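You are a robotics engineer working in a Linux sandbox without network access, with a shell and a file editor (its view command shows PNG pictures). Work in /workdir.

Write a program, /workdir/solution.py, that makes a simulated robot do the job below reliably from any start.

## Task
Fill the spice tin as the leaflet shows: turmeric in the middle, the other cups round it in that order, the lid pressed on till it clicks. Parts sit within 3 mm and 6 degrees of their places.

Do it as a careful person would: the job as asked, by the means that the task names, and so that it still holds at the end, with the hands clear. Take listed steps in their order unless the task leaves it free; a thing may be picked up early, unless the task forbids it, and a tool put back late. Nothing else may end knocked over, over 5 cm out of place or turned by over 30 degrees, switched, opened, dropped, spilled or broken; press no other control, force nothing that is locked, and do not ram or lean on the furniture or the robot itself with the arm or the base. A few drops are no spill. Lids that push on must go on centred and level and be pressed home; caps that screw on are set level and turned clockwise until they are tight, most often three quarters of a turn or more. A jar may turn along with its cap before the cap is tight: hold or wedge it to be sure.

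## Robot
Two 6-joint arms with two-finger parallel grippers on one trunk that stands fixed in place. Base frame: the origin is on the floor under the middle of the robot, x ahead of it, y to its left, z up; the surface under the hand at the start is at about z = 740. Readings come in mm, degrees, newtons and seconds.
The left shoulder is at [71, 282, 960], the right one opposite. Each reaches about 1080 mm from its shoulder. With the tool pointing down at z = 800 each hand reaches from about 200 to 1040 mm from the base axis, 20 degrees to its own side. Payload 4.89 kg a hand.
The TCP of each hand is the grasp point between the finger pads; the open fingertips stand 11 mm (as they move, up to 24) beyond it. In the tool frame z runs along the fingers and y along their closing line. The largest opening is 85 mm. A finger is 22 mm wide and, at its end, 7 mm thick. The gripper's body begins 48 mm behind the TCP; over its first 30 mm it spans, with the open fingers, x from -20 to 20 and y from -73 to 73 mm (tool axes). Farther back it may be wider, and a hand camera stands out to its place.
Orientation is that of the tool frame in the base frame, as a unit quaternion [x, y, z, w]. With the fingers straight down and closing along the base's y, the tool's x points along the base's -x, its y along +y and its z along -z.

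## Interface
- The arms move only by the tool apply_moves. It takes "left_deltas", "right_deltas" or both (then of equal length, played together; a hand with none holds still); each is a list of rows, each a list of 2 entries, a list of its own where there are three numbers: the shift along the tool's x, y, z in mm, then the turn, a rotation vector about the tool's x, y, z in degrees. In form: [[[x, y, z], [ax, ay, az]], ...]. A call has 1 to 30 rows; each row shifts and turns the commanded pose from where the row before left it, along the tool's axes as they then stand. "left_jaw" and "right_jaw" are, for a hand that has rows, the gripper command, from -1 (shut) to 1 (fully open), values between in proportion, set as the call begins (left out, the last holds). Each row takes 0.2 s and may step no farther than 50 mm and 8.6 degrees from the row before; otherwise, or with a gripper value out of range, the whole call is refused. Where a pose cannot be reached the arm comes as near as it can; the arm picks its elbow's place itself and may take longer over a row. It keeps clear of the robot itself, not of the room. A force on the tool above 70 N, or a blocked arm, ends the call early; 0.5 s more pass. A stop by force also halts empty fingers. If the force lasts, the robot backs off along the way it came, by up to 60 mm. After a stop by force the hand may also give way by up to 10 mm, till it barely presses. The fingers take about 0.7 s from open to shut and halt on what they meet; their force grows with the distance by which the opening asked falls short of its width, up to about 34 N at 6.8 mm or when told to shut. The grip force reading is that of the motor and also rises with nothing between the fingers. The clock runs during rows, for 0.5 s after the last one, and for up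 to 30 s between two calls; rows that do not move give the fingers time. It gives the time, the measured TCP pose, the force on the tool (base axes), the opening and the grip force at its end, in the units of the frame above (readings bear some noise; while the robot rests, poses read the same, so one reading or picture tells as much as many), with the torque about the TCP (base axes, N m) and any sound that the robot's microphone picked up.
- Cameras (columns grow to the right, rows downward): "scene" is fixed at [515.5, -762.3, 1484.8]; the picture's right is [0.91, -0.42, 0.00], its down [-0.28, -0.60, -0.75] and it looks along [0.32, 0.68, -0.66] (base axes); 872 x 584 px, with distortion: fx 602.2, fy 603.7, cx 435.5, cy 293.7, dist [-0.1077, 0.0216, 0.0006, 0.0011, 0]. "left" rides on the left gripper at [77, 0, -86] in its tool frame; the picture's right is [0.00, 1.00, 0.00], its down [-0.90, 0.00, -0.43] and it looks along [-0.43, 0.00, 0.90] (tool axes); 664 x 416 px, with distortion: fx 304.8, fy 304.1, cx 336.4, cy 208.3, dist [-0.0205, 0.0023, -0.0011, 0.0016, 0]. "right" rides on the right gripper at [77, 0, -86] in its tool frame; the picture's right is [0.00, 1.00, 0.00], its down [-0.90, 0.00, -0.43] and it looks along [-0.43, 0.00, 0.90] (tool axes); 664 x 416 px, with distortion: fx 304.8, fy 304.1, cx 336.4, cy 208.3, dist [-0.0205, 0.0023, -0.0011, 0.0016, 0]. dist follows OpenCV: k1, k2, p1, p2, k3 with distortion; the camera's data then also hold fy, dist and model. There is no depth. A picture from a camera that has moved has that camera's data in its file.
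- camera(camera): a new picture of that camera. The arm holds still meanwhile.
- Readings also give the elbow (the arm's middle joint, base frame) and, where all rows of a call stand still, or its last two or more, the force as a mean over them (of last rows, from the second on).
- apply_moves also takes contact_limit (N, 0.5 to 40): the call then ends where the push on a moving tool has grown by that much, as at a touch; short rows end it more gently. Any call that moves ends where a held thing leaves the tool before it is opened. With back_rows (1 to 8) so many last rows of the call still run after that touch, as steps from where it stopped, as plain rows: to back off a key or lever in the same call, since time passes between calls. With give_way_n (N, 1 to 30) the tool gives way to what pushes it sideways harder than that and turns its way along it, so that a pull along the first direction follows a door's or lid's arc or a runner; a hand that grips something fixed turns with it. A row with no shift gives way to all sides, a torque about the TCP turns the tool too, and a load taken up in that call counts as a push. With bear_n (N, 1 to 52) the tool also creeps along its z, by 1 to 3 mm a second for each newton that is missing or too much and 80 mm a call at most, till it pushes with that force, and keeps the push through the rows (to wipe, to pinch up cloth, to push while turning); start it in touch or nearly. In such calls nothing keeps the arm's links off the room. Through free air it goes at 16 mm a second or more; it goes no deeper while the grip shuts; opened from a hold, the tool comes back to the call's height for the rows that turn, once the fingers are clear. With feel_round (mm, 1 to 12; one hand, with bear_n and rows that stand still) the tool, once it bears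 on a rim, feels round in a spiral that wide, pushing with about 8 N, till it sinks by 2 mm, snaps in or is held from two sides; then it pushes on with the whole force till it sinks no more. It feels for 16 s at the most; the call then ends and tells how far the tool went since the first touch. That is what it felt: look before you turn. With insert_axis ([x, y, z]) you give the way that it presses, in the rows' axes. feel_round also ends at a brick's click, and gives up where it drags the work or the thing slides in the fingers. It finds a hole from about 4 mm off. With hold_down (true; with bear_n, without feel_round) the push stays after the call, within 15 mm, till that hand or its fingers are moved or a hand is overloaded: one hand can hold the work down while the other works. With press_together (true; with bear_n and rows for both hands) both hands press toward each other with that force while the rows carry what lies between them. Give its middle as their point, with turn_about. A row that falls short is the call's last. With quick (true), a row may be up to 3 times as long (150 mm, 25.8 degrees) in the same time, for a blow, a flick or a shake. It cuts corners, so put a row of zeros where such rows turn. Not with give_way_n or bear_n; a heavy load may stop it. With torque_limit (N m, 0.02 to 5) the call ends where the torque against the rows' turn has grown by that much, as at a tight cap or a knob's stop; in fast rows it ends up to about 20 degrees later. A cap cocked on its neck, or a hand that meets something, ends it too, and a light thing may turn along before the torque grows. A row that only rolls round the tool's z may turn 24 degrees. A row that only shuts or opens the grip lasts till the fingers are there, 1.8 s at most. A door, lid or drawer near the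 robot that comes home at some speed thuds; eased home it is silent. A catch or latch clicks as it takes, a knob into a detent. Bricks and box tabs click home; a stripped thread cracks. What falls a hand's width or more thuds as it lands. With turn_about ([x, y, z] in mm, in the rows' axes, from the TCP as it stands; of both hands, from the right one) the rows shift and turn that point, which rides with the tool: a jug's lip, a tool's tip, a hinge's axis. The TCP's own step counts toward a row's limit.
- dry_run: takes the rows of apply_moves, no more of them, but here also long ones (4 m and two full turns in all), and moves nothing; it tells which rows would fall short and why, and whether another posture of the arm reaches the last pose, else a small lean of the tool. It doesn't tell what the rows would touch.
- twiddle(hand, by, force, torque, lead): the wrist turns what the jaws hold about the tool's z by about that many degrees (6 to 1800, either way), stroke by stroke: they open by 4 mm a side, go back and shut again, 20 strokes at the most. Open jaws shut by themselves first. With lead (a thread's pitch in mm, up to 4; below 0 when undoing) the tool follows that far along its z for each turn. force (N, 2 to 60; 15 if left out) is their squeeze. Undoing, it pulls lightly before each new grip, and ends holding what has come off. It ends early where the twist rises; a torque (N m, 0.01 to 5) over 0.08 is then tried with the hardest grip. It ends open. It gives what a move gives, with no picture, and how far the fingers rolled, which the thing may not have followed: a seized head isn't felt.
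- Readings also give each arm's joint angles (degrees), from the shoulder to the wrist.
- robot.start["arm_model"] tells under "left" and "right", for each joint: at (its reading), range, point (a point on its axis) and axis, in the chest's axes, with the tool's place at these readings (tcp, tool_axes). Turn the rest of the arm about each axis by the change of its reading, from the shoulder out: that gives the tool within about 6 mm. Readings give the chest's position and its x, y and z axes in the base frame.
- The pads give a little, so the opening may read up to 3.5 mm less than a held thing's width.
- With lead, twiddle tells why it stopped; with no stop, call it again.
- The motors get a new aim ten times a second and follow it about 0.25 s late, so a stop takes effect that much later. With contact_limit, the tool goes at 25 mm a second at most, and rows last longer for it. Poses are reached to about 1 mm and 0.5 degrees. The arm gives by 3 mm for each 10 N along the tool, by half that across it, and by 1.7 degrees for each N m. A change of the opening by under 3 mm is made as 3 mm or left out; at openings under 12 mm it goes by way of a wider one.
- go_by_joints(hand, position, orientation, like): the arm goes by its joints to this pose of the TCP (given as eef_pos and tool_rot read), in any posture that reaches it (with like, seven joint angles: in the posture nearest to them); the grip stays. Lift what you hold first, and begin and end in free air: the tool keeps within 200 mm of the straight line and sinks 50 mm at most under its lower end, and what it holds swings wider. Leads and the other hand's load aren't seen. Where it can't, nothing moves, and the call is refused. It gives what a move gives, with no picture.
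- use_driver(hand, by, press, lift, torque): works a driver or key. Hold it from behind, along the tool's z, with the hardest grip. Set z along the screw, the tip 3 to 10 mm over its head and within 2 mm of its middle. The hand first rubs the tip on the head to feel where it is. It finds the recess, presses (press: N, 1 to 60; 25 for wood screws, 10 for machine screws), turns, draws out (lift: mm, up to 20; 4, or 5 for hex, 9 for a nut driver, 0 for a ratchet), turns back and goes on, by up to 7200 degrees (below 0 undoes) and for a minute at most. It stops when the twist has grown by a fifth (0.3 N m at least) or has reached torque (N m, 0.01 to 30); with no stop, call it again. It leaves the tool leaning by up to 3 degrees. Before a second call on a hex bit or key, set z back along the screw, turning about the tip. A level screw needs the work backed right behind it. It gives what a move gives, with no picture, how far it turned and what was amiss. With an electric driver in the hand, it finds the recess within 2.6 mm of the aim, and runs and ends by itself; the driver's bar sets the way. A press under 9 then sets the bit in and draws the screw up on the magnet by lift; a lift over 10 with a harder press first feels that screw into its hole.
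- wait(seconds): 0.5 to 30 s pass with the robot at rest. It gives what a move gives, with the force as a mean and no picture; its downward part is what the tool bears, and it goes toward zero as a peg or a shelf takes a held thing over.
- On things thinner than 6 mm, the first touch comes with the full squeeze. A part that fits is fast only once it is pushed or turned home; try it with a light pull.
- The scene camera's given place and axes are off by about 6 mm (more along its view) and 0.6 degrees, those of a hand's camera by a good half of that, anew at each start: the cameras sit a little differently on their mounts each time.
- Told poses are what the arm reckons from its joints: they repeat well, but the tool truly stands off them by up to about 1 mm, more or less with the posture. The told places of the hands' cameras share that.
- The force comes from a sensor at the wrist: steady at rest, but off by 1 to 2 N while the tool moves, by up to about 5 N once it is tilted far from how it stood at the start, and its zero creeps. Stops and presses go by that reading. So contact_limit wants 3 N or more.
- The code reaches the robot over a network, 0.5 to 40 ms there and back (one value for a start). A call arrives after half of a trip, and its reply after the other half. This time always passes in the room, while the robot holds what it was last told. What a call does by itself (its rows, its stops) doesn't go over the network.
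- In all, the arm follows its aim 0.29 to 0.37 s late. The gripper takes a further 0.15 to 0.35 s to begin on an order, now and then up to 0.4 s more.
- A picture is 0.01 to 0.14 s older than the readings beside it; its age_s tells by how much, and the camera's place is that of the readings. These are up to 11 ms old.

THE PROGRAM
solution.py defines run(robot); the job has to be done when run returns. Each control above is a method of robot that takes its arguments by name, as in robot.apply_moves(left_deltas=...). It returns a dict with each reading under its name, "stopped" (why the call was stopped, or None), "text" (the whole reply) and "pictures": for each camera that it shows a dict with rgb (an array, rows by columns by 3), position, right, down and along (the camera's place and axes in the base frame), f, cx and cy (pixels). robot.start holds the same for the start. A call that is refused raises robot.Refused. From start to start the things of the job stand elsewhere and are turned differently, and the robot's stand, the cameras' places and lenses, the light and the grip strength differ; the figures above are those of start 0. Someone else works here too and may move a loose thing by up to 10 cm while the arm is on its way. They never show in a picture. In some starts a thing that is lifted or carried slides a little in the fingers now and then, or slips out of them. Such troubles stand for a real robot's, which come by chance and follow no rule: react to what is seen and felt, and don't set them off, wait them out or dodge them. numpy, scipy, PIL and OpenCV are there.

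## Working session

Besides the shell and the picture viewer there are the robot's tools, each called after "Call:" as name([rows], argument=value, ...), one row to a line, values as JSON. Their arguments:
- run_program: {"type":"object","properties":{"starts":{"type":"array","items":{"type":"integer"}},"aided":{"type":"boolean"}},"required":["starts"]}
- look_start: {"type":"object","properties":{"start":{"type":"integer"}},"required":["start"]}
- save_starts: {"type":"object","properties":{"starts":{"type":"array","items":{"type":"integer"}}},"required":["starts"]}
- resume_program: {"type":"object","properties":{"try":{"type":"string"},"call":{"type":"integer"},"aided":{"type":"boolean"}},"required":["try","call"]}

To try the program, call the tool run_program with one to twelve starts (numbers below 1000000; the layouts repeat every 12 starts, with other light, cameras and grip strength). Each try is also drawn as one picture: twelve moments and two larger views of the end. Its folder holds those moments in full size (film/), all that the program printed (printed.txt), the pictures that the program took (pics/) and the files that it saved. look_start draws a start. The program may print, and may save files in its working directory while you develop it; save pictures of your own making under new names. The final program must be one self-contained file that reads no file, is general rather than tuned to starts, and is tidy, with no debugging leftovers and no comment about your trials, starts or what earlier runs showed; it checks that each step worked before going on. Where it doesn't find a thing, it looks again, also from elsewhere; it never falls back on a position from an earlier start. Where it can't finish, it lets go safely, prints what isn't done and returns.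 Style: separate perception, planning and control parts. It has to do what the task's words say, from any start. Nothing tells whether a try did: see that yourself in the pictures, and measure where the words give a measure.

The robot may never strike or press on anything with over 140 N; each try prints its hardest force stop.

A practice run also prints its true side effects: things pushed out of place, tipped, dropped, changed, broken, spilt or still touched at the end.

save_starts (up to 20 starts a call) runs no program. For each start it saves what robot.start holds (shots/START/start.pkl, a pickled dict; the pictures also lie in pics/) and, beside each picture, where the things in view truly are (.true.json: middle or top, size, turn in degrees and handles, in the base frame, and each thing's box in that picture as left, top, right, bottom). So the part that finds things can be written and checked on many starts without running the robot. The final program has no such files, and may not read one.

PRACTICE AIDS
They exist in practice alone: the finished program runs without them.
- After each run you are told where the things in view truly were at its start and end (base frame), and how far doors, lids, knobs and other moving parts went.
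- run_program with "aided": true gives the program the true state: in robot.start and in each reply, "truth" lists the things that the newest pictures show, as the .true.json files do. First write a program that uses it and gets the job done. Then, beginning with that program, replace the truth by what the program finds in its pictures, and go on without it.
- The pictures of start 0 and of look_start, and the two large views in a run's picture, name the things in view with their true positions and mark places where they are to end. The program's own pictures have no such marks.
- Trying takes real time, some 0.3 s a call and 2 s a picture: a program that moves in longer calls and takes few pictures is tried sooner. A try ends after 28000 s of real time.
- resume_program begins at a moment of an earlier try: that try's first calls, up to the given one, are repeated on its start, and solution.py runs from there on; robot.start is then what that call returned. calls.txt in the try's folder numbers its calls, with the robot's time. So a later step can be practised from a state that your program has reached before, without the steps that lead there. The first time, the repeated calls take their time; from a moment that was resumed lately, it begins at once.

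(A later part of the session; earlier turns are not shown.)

Call:
run_program(starts=[70008,70105,70202,70311,70408,70505,70602,70711,70808,70905,71002,71111])

```text
start 70008: the program ran to its end; ended at 444 s after 227 calls; force stops 0; side effects: none; picture: runs/023_start70008/film.png
truly, at the start (base frame, mm): spice tin middle [898.0, -80.0, 764.0], turned -90.0 degrees; turmeric cup middle [613.0, 19.0, 759.0], turned 104.0 degrees; chilli cup middle [1081.0, 190.0, 759.0], turned 128.0 degrees; salt cup middle [822.0, 225.0, 759.0], turned -125.0 degrees; mustard cup middle [757.0, 300.0, 759.0], turned 177.0 degrees; lentil cup middle [742.0, -92.0, 759.0], turned 175.0 degrees; fennel cup middle [905.0, 185.0, 759.0], turned -44.0 degrees; cumin cup middle [728.0, 231.0, 759.0], turned 5.0 degrees; spice tin lid middle [726.0, -352.0, 757.0], turned 107.0 degrees
truly, at the end (base frame, mm): spice tin middle [898.0, -80.0, 764.0], turned -90.0 degrees; turmeric cup middle [898.0, -80.0, 764.0], turned 89.0 degrees; chilli cup middle [959.0, -80.0, 764.0], turned 172.0 degrees; salt cup middle [928.0, -132.0, 764.0], turned -109.0 degrees; mustard cup middle [869.0, -131.0, 764.0], turned 168.0 degrees; lentil cup middle [837.0, -80.0, 764.0], turned -4.0 degrees; fennel cup middle [869.0, -28.0, 764.0], turned -104.0 degrees; cumin cup middle [928.0, -27.0, 764.0], turned 30.0 degrees; spice tin lid middle [898.0, -80.0, 796.0], turned 124.0 degrees
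chilli: the cup has left the fingers
lentil: the cup has left the fingers
The tin is filled and its lid has clicked.

start 70105: the program ran to its end; ended at 362 s after 197 calls; force stops 0; side effects: none; picture: runs/023_start70105/film.png
truly, at the start (base frame, mm): spice tin middle [801.0, 5.0, 764.0], turned -88.0 degrees; turmeric cup middle [691.0, 251.0, 759.0], turned -127.0 degrees; chilli cup middle [1008.0, -78.0, 759.0], turned -99.0 degrees; salt cup middle [792.0, 313.0, 759.0], turned 48.0 degrees; mustard cup middle [954.0, 308.0, 759.0], turned 172.0 degrees; lentil cup middle [950.0, 117.0, 759.0], turned -64.0 degrees; fennel cup middle [849.0, 400.0, 759.0], turned -162.0 degrees; cumin cup middle [775.0, 157.0, 759.0], turned 166.0 degrees; spice tin lid middle [907.0, -331.0, 757.0], turned -75.0 degrees
truly, at the end (base frame, mm): spice tin middle [801.0, 5.0, 764.0], turned -88.0 degrees; turmeric cup middle [801.0, 5.0, 764.0], turned -142.0 degrees; chilli cup middle [861.0, 8.0, 764.0], turned -147.0 degrees; salt cup middle [834.0, -45.0, 764.0], turned -24.0 degrees; mustard cup middle [774.0, -49.0, 764.0], turned 47.0 degrees; lentil cup middle [742.0, 3.0, 764.0], turned -60.0 degrees; fennel cup middle [768.0, 56.0, 764.0], turned -65.0 degrees; cumin cup middle [828.0, 58.0, 764.0], turned -101.0 degrees; spice tin lid middle [801.0, 5.0, 796.0], turned -52.0 degrees
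The tin is filled and its lid has clicked.

start 70202: the program ran to its end; ended at 387 s after 216 calls; force stops 0; side effects: none; picture: runs/023_start70202/film.png
truly, at the start (base frame, mm): spice tin middle [790.0, -45.0, 764.0], turned 178.0 degrees; turmeric cup middle [723.0, 122.0, 759.0], turned 168.0 degrees; chilli cup middle [850.0, 406.0, 759.0], turned 151.0 degrees; salt cup middle [924.0, 293.0, 759.0], turned -58.0 degrees; mustard cup middle [878.0, 174.0, 759.0], turned -28.0 degrees; lentil cup middle [1017.0, -18.0, 759.0], turned -173.0 degrees; fennel cup middle [1050.0, 94.0, 759.0], turned -62.0 degrees; cumin cup middle [770.0, 250.0, 759.0], turned -116.0 degrees; spice tin lid middle [761.0, -315.0, 757.0], turned 46.0 degrees
truly, at the end (base frame, mm): spice tin middle [790.0, -45.0, 764.0], turned 178.0 degrees; turmeric cup middle [790.0, -46.0, 764.0], turned 155.0 degrees; chilli cup middle [843.0, -17.0, 764.0], turned 156.0 degrees; salt cup middle [841.0, -77.0, 764.0], turned -102.0 degrees; mustard cup middle [788.0, -105.0, 764.0], turned -120.0 degrees; lentil cup middle [737.0, -73.0, 764.0], turned -173.0 degrees; fennel cup middle [739.0, -14.0, 764.0], turned -23.0 degrees; cumin cup middle [793.0, 15.0, 764.0], turned -120.0 degrees; spice tin lid middle [790.0, -45.0, 796.0], turned 66.0 degrees
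The tin is filled and its lid has clicked.

start 70311: the program ran to its end; ended at 397 s after 213 calls; force stops 0; side effects: none; picture: runs/023_start70311/film.png
truly, at the start (base frame, mm): spice tin middle [855.0, -62.0, 764.0], turned -88.0 degrees; turmeric cup middle [708.0, 219.0, 759.0], turned 180.0 degrees; chilli cup middle [997.0, 83.0, 759.0], turned -4.0 degrees; salt cup middle [807.0, 375.0, 759.0], turned -40.0 degrees; mustard cup middle [950.0, 316.0, 759.0], turned 54.0 degrees; lentil cup middle [803.0, 85.0, 759.0], turned 71.0 degrees; fennel cup middle [807.0, 172.0, 759.0], turned -62.0 degrees; cumin cup middle [888.0, 123.0, 759.0], turned -120.0 degrees; spice tin lid middle [794.0, -371.0, 757.0], turned -30.0 degrees
truly, at the end (base frame, mm): spice tin middle [786.0, -83.0, 764.0], turned -86.0 degrees; turmeric cup middle [787.0, -84.0, 764.0], turned 156.0 degrees; chilli cup middle [847.0, -79.0, 764.0], turned 0.0 degrees; salt cup middle [820.0, -132.0, 764.0], turned -117.0 degrees; mustard cup middle [761.0, -137.0, 764.0], turned -74.0 degrees; lentil cup middle [726.0, -87.0, 764.0], turned -145.0 degrees; fennel cup middle [753.0, -34.0, 764.0], turned 54.0 degrees; cumin cup middle [812.0, -30.0, 764.0], turned -43.0 degrees; spice tin lid middle [786.0, -83.0, 796.0], turned -6.0 degrees
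turmeric: the left camera's views of the tin don't agree
The tin is filled and its lid has clicked.

start 70408: the program ran to its end; ended at 350 s after 197 calls; force stops 0; side effects: none; picture: runs/023_start70408/film.png
truly, at the start (base frame, mm): spice tin middle [858.0, 84.0, 764.0], turned -98.0 degrees; turmeric cup middle [656.0, 93.0, 759.0], turned -173.0 degrees; chilli cup middle [655.0, 304.0, 759.0], turned 60.0 degrees; salt cup middle [909.0, 276.0, 759.0], turned -31.0 degrees; mustard cup middle [801.0, 318.0, 759.0], turned 88.0 degrees; lentil cup middle [1020.0, 324.0, 759.0], turned -20.0 degrees; fennel cup middle [880.0, 417.0, 759.0], turned -122.0 degrees; cumin cup middle [628.0, 199.0, 759.0], turned 107.0 degrees; spice tin lid middle [886.0, -224.0, 757.0], turned -117.0 degrees
truly, at the end (base frame, mm): spice tin middle [858.0, 84.0, 764.0], turned -98.0 degrees; turmeric cup middle [858.0, 84.0, 764.0], turned -169.0 degrees; chilli cup middle [917.0, 76.0, 764.0], turned 49.0 degrees; salt cup middle [881.0, 28.0, 764.0], turned -111.0 degrees; mustard cup middle [821.0, 36.0, 764.0], turned -52.0 degrees; lentil cup middle [799.0, 92.0, 764.0], turned -37.0 degrees; fennel cup middle [835.0, 139.0, 764.0], turned -34.0 degrees; cumin cup middle [895.0, 132.0, 764.0], turned 167.0 degrees; spice tin lid middle [858.0, 84.0, 796.0], turned -97.0 degrees
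The tin is filled and its lid has clicked.

start 70505: the program ran to its end; ended at 350 s after 196 calls; force stops 0; side effects: none; picture: runs/023_start70505/film.png
truly, at the start (base frame, mm): spice tin middle [774.0, 4.0, 764.0], turned -89.0 degrees; turmeric cup middle [661.0, 231.0, 759.0], turned 142.0 degrees; chilli cup middle [925.0, -88.0, 759.0], turned -101.0 degrees; salt cup middle [965.0, 149.0, 759.0], turned 55.0 degrees; mustard cup middle [771.0, 166.0, 759.0], turned -109.0 degrees; lentil cup middle [644.0, 341.0, 759.0], turned 76.0 degrees; fennel cup middle [863.0, 264.0, 759.0], turned -59.0 degrees; cumin cup middle [873.0, 449.0, 759.0], turned -167.0 degrees; spice tin lid middle [710.0, -308.0, 757.0], turned 178.0 degrees
truly, at the end (base frame, mm): spice tin middle [774.0, 4.0, 764.0], turned -89.0 degrees; turmeric cup middle [775.0, 4.0, 764.0], turned 127.0 degrees; chilli cup middle [833.0, 5.0, 764.0], turned -93.0 degrees; salt cup middle [805.0, -48.0, 764.0], turned -8.0 degrees; mustard cup middle [745.0, -48.0, 764.0], turned 151.0 degrees; lentil cup middle [713.0, 3.0, 764.0], turned -116.0 degrees; fennel cup middle [743.0, 55.0, 764.0], turned 45.0 degrees; cumin cup middle [803.0, 57.0, 764.0], turned -118.0 degrees; spice tin lid middle [774.0, 4.0, 796.0], turned -163.0 degrees
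The tin is filled and its lid has clicked.

start 70602: the program ran to its end; ended at 380 s after 209 calls; force stops 0; side effects: none; picture: runs/023_start70602/film.png
truly, at the start (base frame, mm): spice tin middle [835.0, 0.0, 764.0], turned -90.0 degrees; turmeric cup middle [812.0, 220.0, 759.0], turned -53.0 degrees; chilli cup middle [982.0, 23.0, 759.0], turned -14.0 degrees; salt cup middle [980.0, 186.0, 759.0], turned 53.0 degrees; mustard cup middle [673.0, -25.0, 759.0], turned 121.0 degrees; lentil cup middle [655.0, 79.0, 759.0], turned -128.0 degrees; fennel cup middle [927.0, 338.0, 759.0], turned -67.0 degrees; cumin cup middle [686.0, 225.0, 759.0], turned -85.0 degrees; spice tin lid middle [754.0, -251.0, 757.0], turned 11.0 degrees
truly, at the end (base frame, mm): spice tin middle [835.0, 0.0, 764.0], turned -90.0 degrees; turmeric cup middle [836.0, 0.0, 764.0], turned -67.0 degrees; chilli cup middle [895.0, 1.0, 764.0], turned -5.0 degrees; salt cup middle [865.0, -51.0, 764.0], turned -15.0 degrees; mustard cup middle [806.0, -52.0, 764.0], turned 17.0 degrees; lentil cup middle [776.0, 0.0, 764.0], turned 5.0 degrees; fennel cup middle [806.0, 53.0, 764.0], turned 33.0 degrees; cumin cup middle [866.0, 52.0, 764.0], turned -20.0 degrees; spice tin lid middle [835.0, 0.0, 796.0], turned 27.0 degrees
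turmeric: the cup has left the fingers
The tin is filled and its lid has clicked.

start 70711: the program ran to its end; ended at 474 s after 250 calls; force stops 0; side effects: none; picture: runs/023_start70711/film.png
truly, at the start (base frame, mm): spice tin middle [874.0, 20.0, 764.0], turned -92.0 degrees; turmeric cup middle [929.0, 198.0, 759.0], turned -135.0 degrees; chilli cup middle [715.0, 372.0, 759.0], turned -172.0 degrees; salt cup middle [1004.0, 356.0, 759.0], turned 42.0 degrees; mustard cup middle [768.0, 274.0, 759.0], turned -14.0 degrees; lentil cup middle [922.0, 298.0, 759.0], turned 154.0 degrees; fennel cup middle [844.0, 295.0, 759.0], turned 112.0 degrees; cumin cup middle [1022.0, -43.0, 759.0], turned -69.0 degrees; spice tin lid middle [904.0, -273.0, 757.0], turned -120.0 degrees
truly, at the end (base frame, mm): spice tin middle [874.0, 20.0, 764.0], turned -92.0 degrees; turmeric cup middle [874.0, 20.0, 764.0], turned -147.0 degrees; chilli cup middle [934.0, 18.0, 764.0], turned 164.0 degrees; salt cup middle [903.0, -33.0, 764.0], turned -38.0 degrees; mustard cup middle [843.0, -31.0, 764.0], turned -145.0 degrees; lentil cup middle [814.0, 23.0, 764.0], turned 134.0 degrees; fennel cup middle [846.0, 73.0, 764.0], turned -148.0 degrees; cumin cup middle [906.0, 71.0, 764.0], turned -57.0 degrees; spice tin lid middle [874.0, 20.0, 796.0], turned -7.0 degrees
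mustard: the fingers didn't close on the mustard
lid: the lid has left the fingers
lid: the lid isn't where it was
The tin is filled and its lid has clicked.

start 70808: the program ran to its end; ended at 451 s after 235 calls; force stops 0; side effects: none; picture: runs/023_start70808/film.png
truly, at the start (base frame, mm): spice tin middle [868.0, -38.0, 764.0], turned -72.0 degrees; turmeric cup middle [648.0, 181.0, 759.0], turned 140.0 degrees; chilli cup middle [699.0, 367.0, 759.0], turned 3.0 degrees; salt cup middle [938.0, 290.0, 759.0], turned -25.0 degrees; mustard cup middle [694.0, 55.0, 759.0], turned 45.0 degrees; lentil cup middle [753.0, 254.0, 759.0], turned -5.0 degrees; fennel cup middle [966.0, 396.0, 759.0], turned 2.0 degrees; cumin cup middle [738.0, 179.0, 759.0], turned 23.0 degrees; spice tin lid middle [773.0, -356.0, 757.0], turned 140.0 degrees
truly, at the end (base frame, mm): spice tin middle [922.0, -121.0, 764.0], turned -69.0 degrees; turmeric cup middle [922.0, -121.0, 764.0], turned 115.0 degrees; chilli cup middle [979.0, -99.0, 764.0], turned -29.0 degrees; salt cup middle [969.0, -158.0, 764.0], turned -113.0 degrees; mustard cup middle [913.0, -180.0, 764.0], turned -91.0 degrees; lentil cup middle [866.0, -141.0, 764.0], turned -33.0 degrees; fennel cup middle [875.0, -83.0, 764.0], turned 34.0 degrees; cumin cup middle [932.0, -61.0, 764.0], turned 71.0 degrees; spice tin lid middle [922.0, -121.0, 796.0], turned 156.0 degrees
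turmeric: the left camera's views of the tin don't agree
The tin is filled and its lid has clicked.

start 70905: the program ran to its end; ended at 376 s after 216 calls; force stops 0; side effects: none; picture: runs/023_start70905/film.png
truly, at the start (base frame, mm): spice tin middle [661.0, 106.0, 764.0], turned -161.0 degrees; turmeric cup middle [884.0, 322.0, 759.0], turned -120.0 degrees; chilli cup middle [977.0, 385.0, 759.0], turned 158.0 degrees; salt cup middle [780.0, 364.0, 759.0], turned -29.0 degrees; mustard cup middle [848.0, 181.0, 759.0], turned 12.0 degrees; lentil cup middle [619.0, 276.0, 759.0], turned 75.0 degrees; fennel cup middle [1010.0, 113.0, 759.0], turned 8.0 degrees; cumin cup middle [951.0, 197.0, 759.0], turned 13.0 degrees; spice tin lid middle [802.0, -265.0, 757.0], turned 158.0 degrees
truly, at the end (base frame, mm): spice tin middle [661.0, 107.0, 764.0], turned -161.0 degrees; turmeric cup middle [661.0, 107.0, 764.0], turned -140.0 degrees; chilli cup middle [720.0, 95.0, 764.0], turned 134.0 degrees; salt cup middle [680.0, 49.0, 764.0], turned -117.0 degrees; mustard cup middle [622.0, 61.0, 764.0], turned -121.0 degrees; lentil cup middle [602.0, 118.0, 764.0], turned -177.0 degrees; fennel cup middle [642.0, 164.0, 764.0], turned -56.0 degrees; cumin cup middle [700.0, 152.0, 764.0], turned 64.0 degrees; spice tin lid middle [661.0, 107.0, 796.0], turned -173.0 degrees
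The tin is filled and its lid has clicked.

start 71002: the program ran to its end; ended at 837 s after 416 calls; force stops 0; side effects: none; picture: runs/023_start71002/film.png
truly, at the start (base frame, mm): spice tin middle [839.0, 113.0, 764.0], turned -89.0 degrees; turmeric cup middle [741.0, 363.0, 759.0], turned 31.0 degrees; chilli cup middle [577.0, 144.0, 759.0], turned -92.0 degrees; salt cup middle [835.0, 394.0, 759.0], turned -3.0 degrees; mustard cup middle [1024.0, 441.0, 759.0], turned -102.0 degrees; lentil cup middle [1057.0, 365.0, 759.0], turned -5.0 degrees; fennel cup middle [941.0, 398.0, 759.0], turned 36.0 degrees; cumin cup middle [910.0, 288.0, 759.0], turned -97.0 degrees; spice tin lid middle [850.0, -176.0, 757.0], turned 144.0 degrees
truly, at the end (base frame, mm): spice tin middle [839.0, 113.0, 764.0], turned -89.0 degrees; turmeric cup middle [840.0, 112.0, 764.0], turned 11.0 degrees; chilli cup middle [900.0, 113.0, 764.0], turned -89.0 degrees; salt cup middle [870.0, 60.0, 764.0], turned -79.0 degrees; mustard cup middle [810.0, 60.0, 764.0], turned 41.0 degrees; lentil cup middle [779.0, 112.0, 764.0], turned -13.0 degrees; fennel cup middle [809.0, 164.0, 764.0], turned -40.0 degrees; cumin cup middle [869.0, 166.0, 764.0], turned -37.0 degrees; spice tin lid middle [839.0, 113.0, 796.0], turned 164.0 degrees
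mustard: the cup has left the fingers
fennel: the cup has left the fingers
fennel: the fingers didn't close on the fennel
The tin is filled and its lid has clicked.

start 71111: the program ran to its end; ended at 364 s after 200 calls; force stops 0; side effects: none; picture: runs/023_start71111/film.png
truly, at the start (base frame, mm): spice tin middle [754.0, -51.0, 764.0], turned -86.0 degrees; turmeric cup middle [807.0, 188.0, 759.0], turned -89.0 degrees; chilli cup middle [629.0, 264.0, 759.0], turned -45.0 degrees; salt cup middle [953.0, 330.0, 759.0], turned 150.0 degrees; mustard cup middle [738.0, 293.0, 759.0], turned -113.0 degrees; lentil cup middle [980.0, 221.0, 759.0], turned -13.0 degrees; fennel cup middle [695.0, 151.0, 759.0], turned 125.0 degrees; cumin cup middle [944.0, 59.0, 759.0], turned 111.0 degrees; spice tin lid middle [851.0, -307.0, 757.0], turned 69.0 degrees
truly, at the end (base frame, mm): spice tin middle [754.0, -51.0, 764.0], turned -86.0 degrees; turmeric cup middle [755.0, -50.0, 764.0], turned -104.0 degrees; chilli cup middle [815.0, -47.0, 764.0], turned -69.0 degrees; salt cup middle [788.0, -101.0, 764.0], turned 81.0 degrees; mustard cup middle [727.0, -104.0, 764.0], turned 123.0 degrees; lentil cup middle [694.0, -55.0, 764.0], turned 51.0 degrees; fennel cup middle [721.0, -1.0, 764.0], turned -158.0 degrees; cumin cup middle [780.0, 3.0, 764.0], turned 91.0 degrees; spice tin lid middle [754.0, -51.0, 796.0], turned 89.0 degrees
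The tin is filled and its lid has clicked.
```

```bash
cd /workdir && ls -la solution.py && python3 -m py_compile solution.py && wc -l solution.py && grep -nE "open\(|pickle|truth|imwrite|np\.load|np\.save" solution.py; ls -d */ | head -50; find . -maxdepth 3 -path '*71002*' | head -20
```

```text
-rw-r--r-- 1 agent agent 75790 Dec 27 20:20 solution.py
1571 solution.py
__pycache__/
exp/
pics/
runs/
shots/
src/
src_v1/
src_v2/
src_v3/
src_v4/
src_v5/
src_v6/
src_v7/
start0/
tmp/
./runs/023_start71002
./runs/023_start71002/film
./runs/023_start71002/calls.txt
./runs/023_start71002/solution.py
./runs/023_start71002/printed.txt
./runs/023_start71002/pics
./runs/023_start71002/film.png
```

```bash
cd /workdir && cmp solution.py runs/023_start71002/solution.py && echo same; cat runs/023_start71002/printed.txt | tail -60
```

```text
same
mustard: the cup has left the fingers
fennel: the cup has left the fingers
fennel: the fingers didn't close on the fennel
The tin is filled and its lid has clicked.
```

View /workdir/runs/023_start71002/film.png

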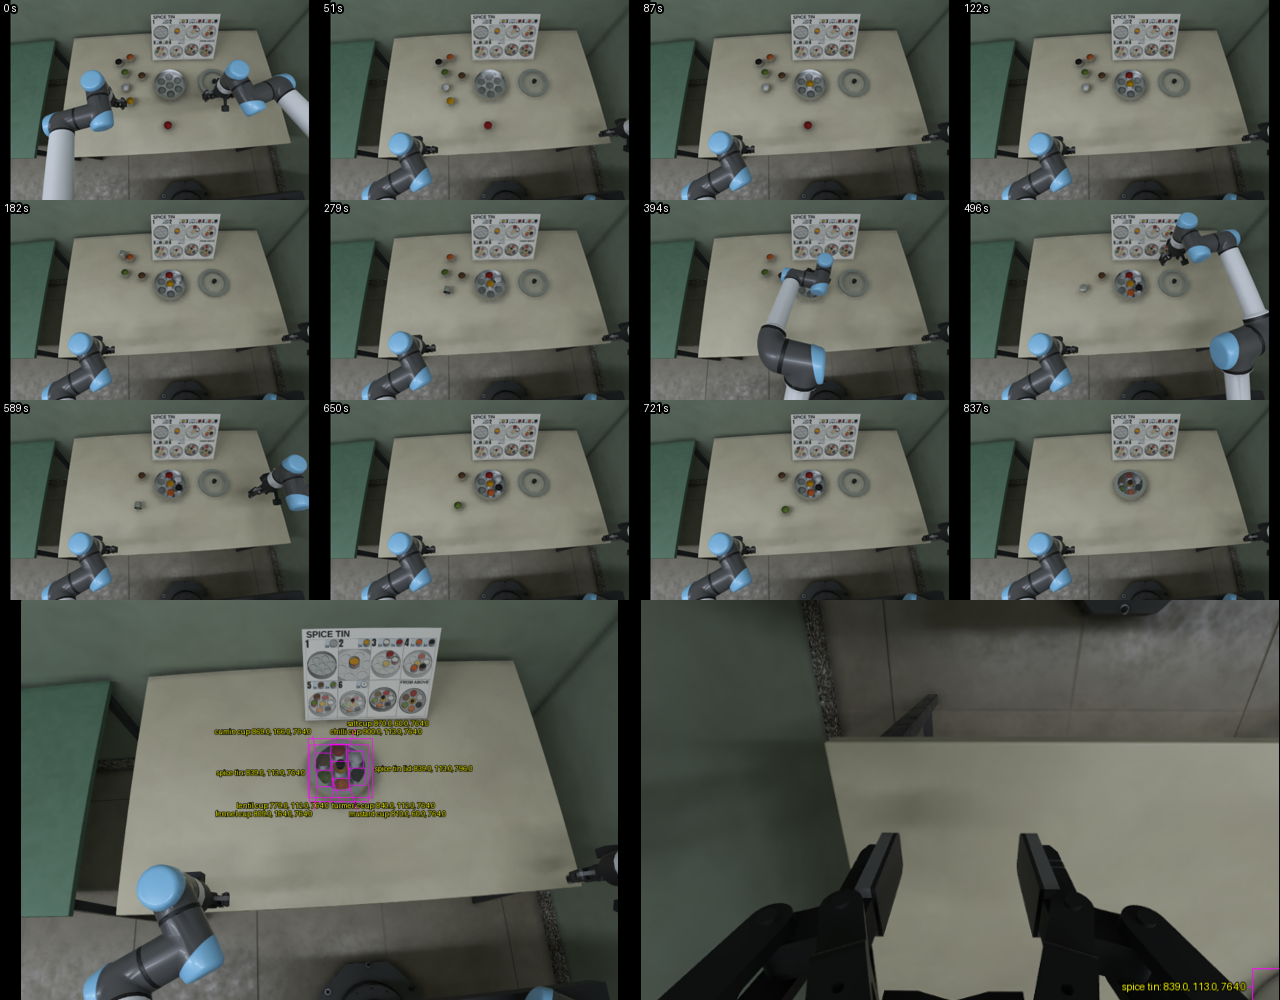

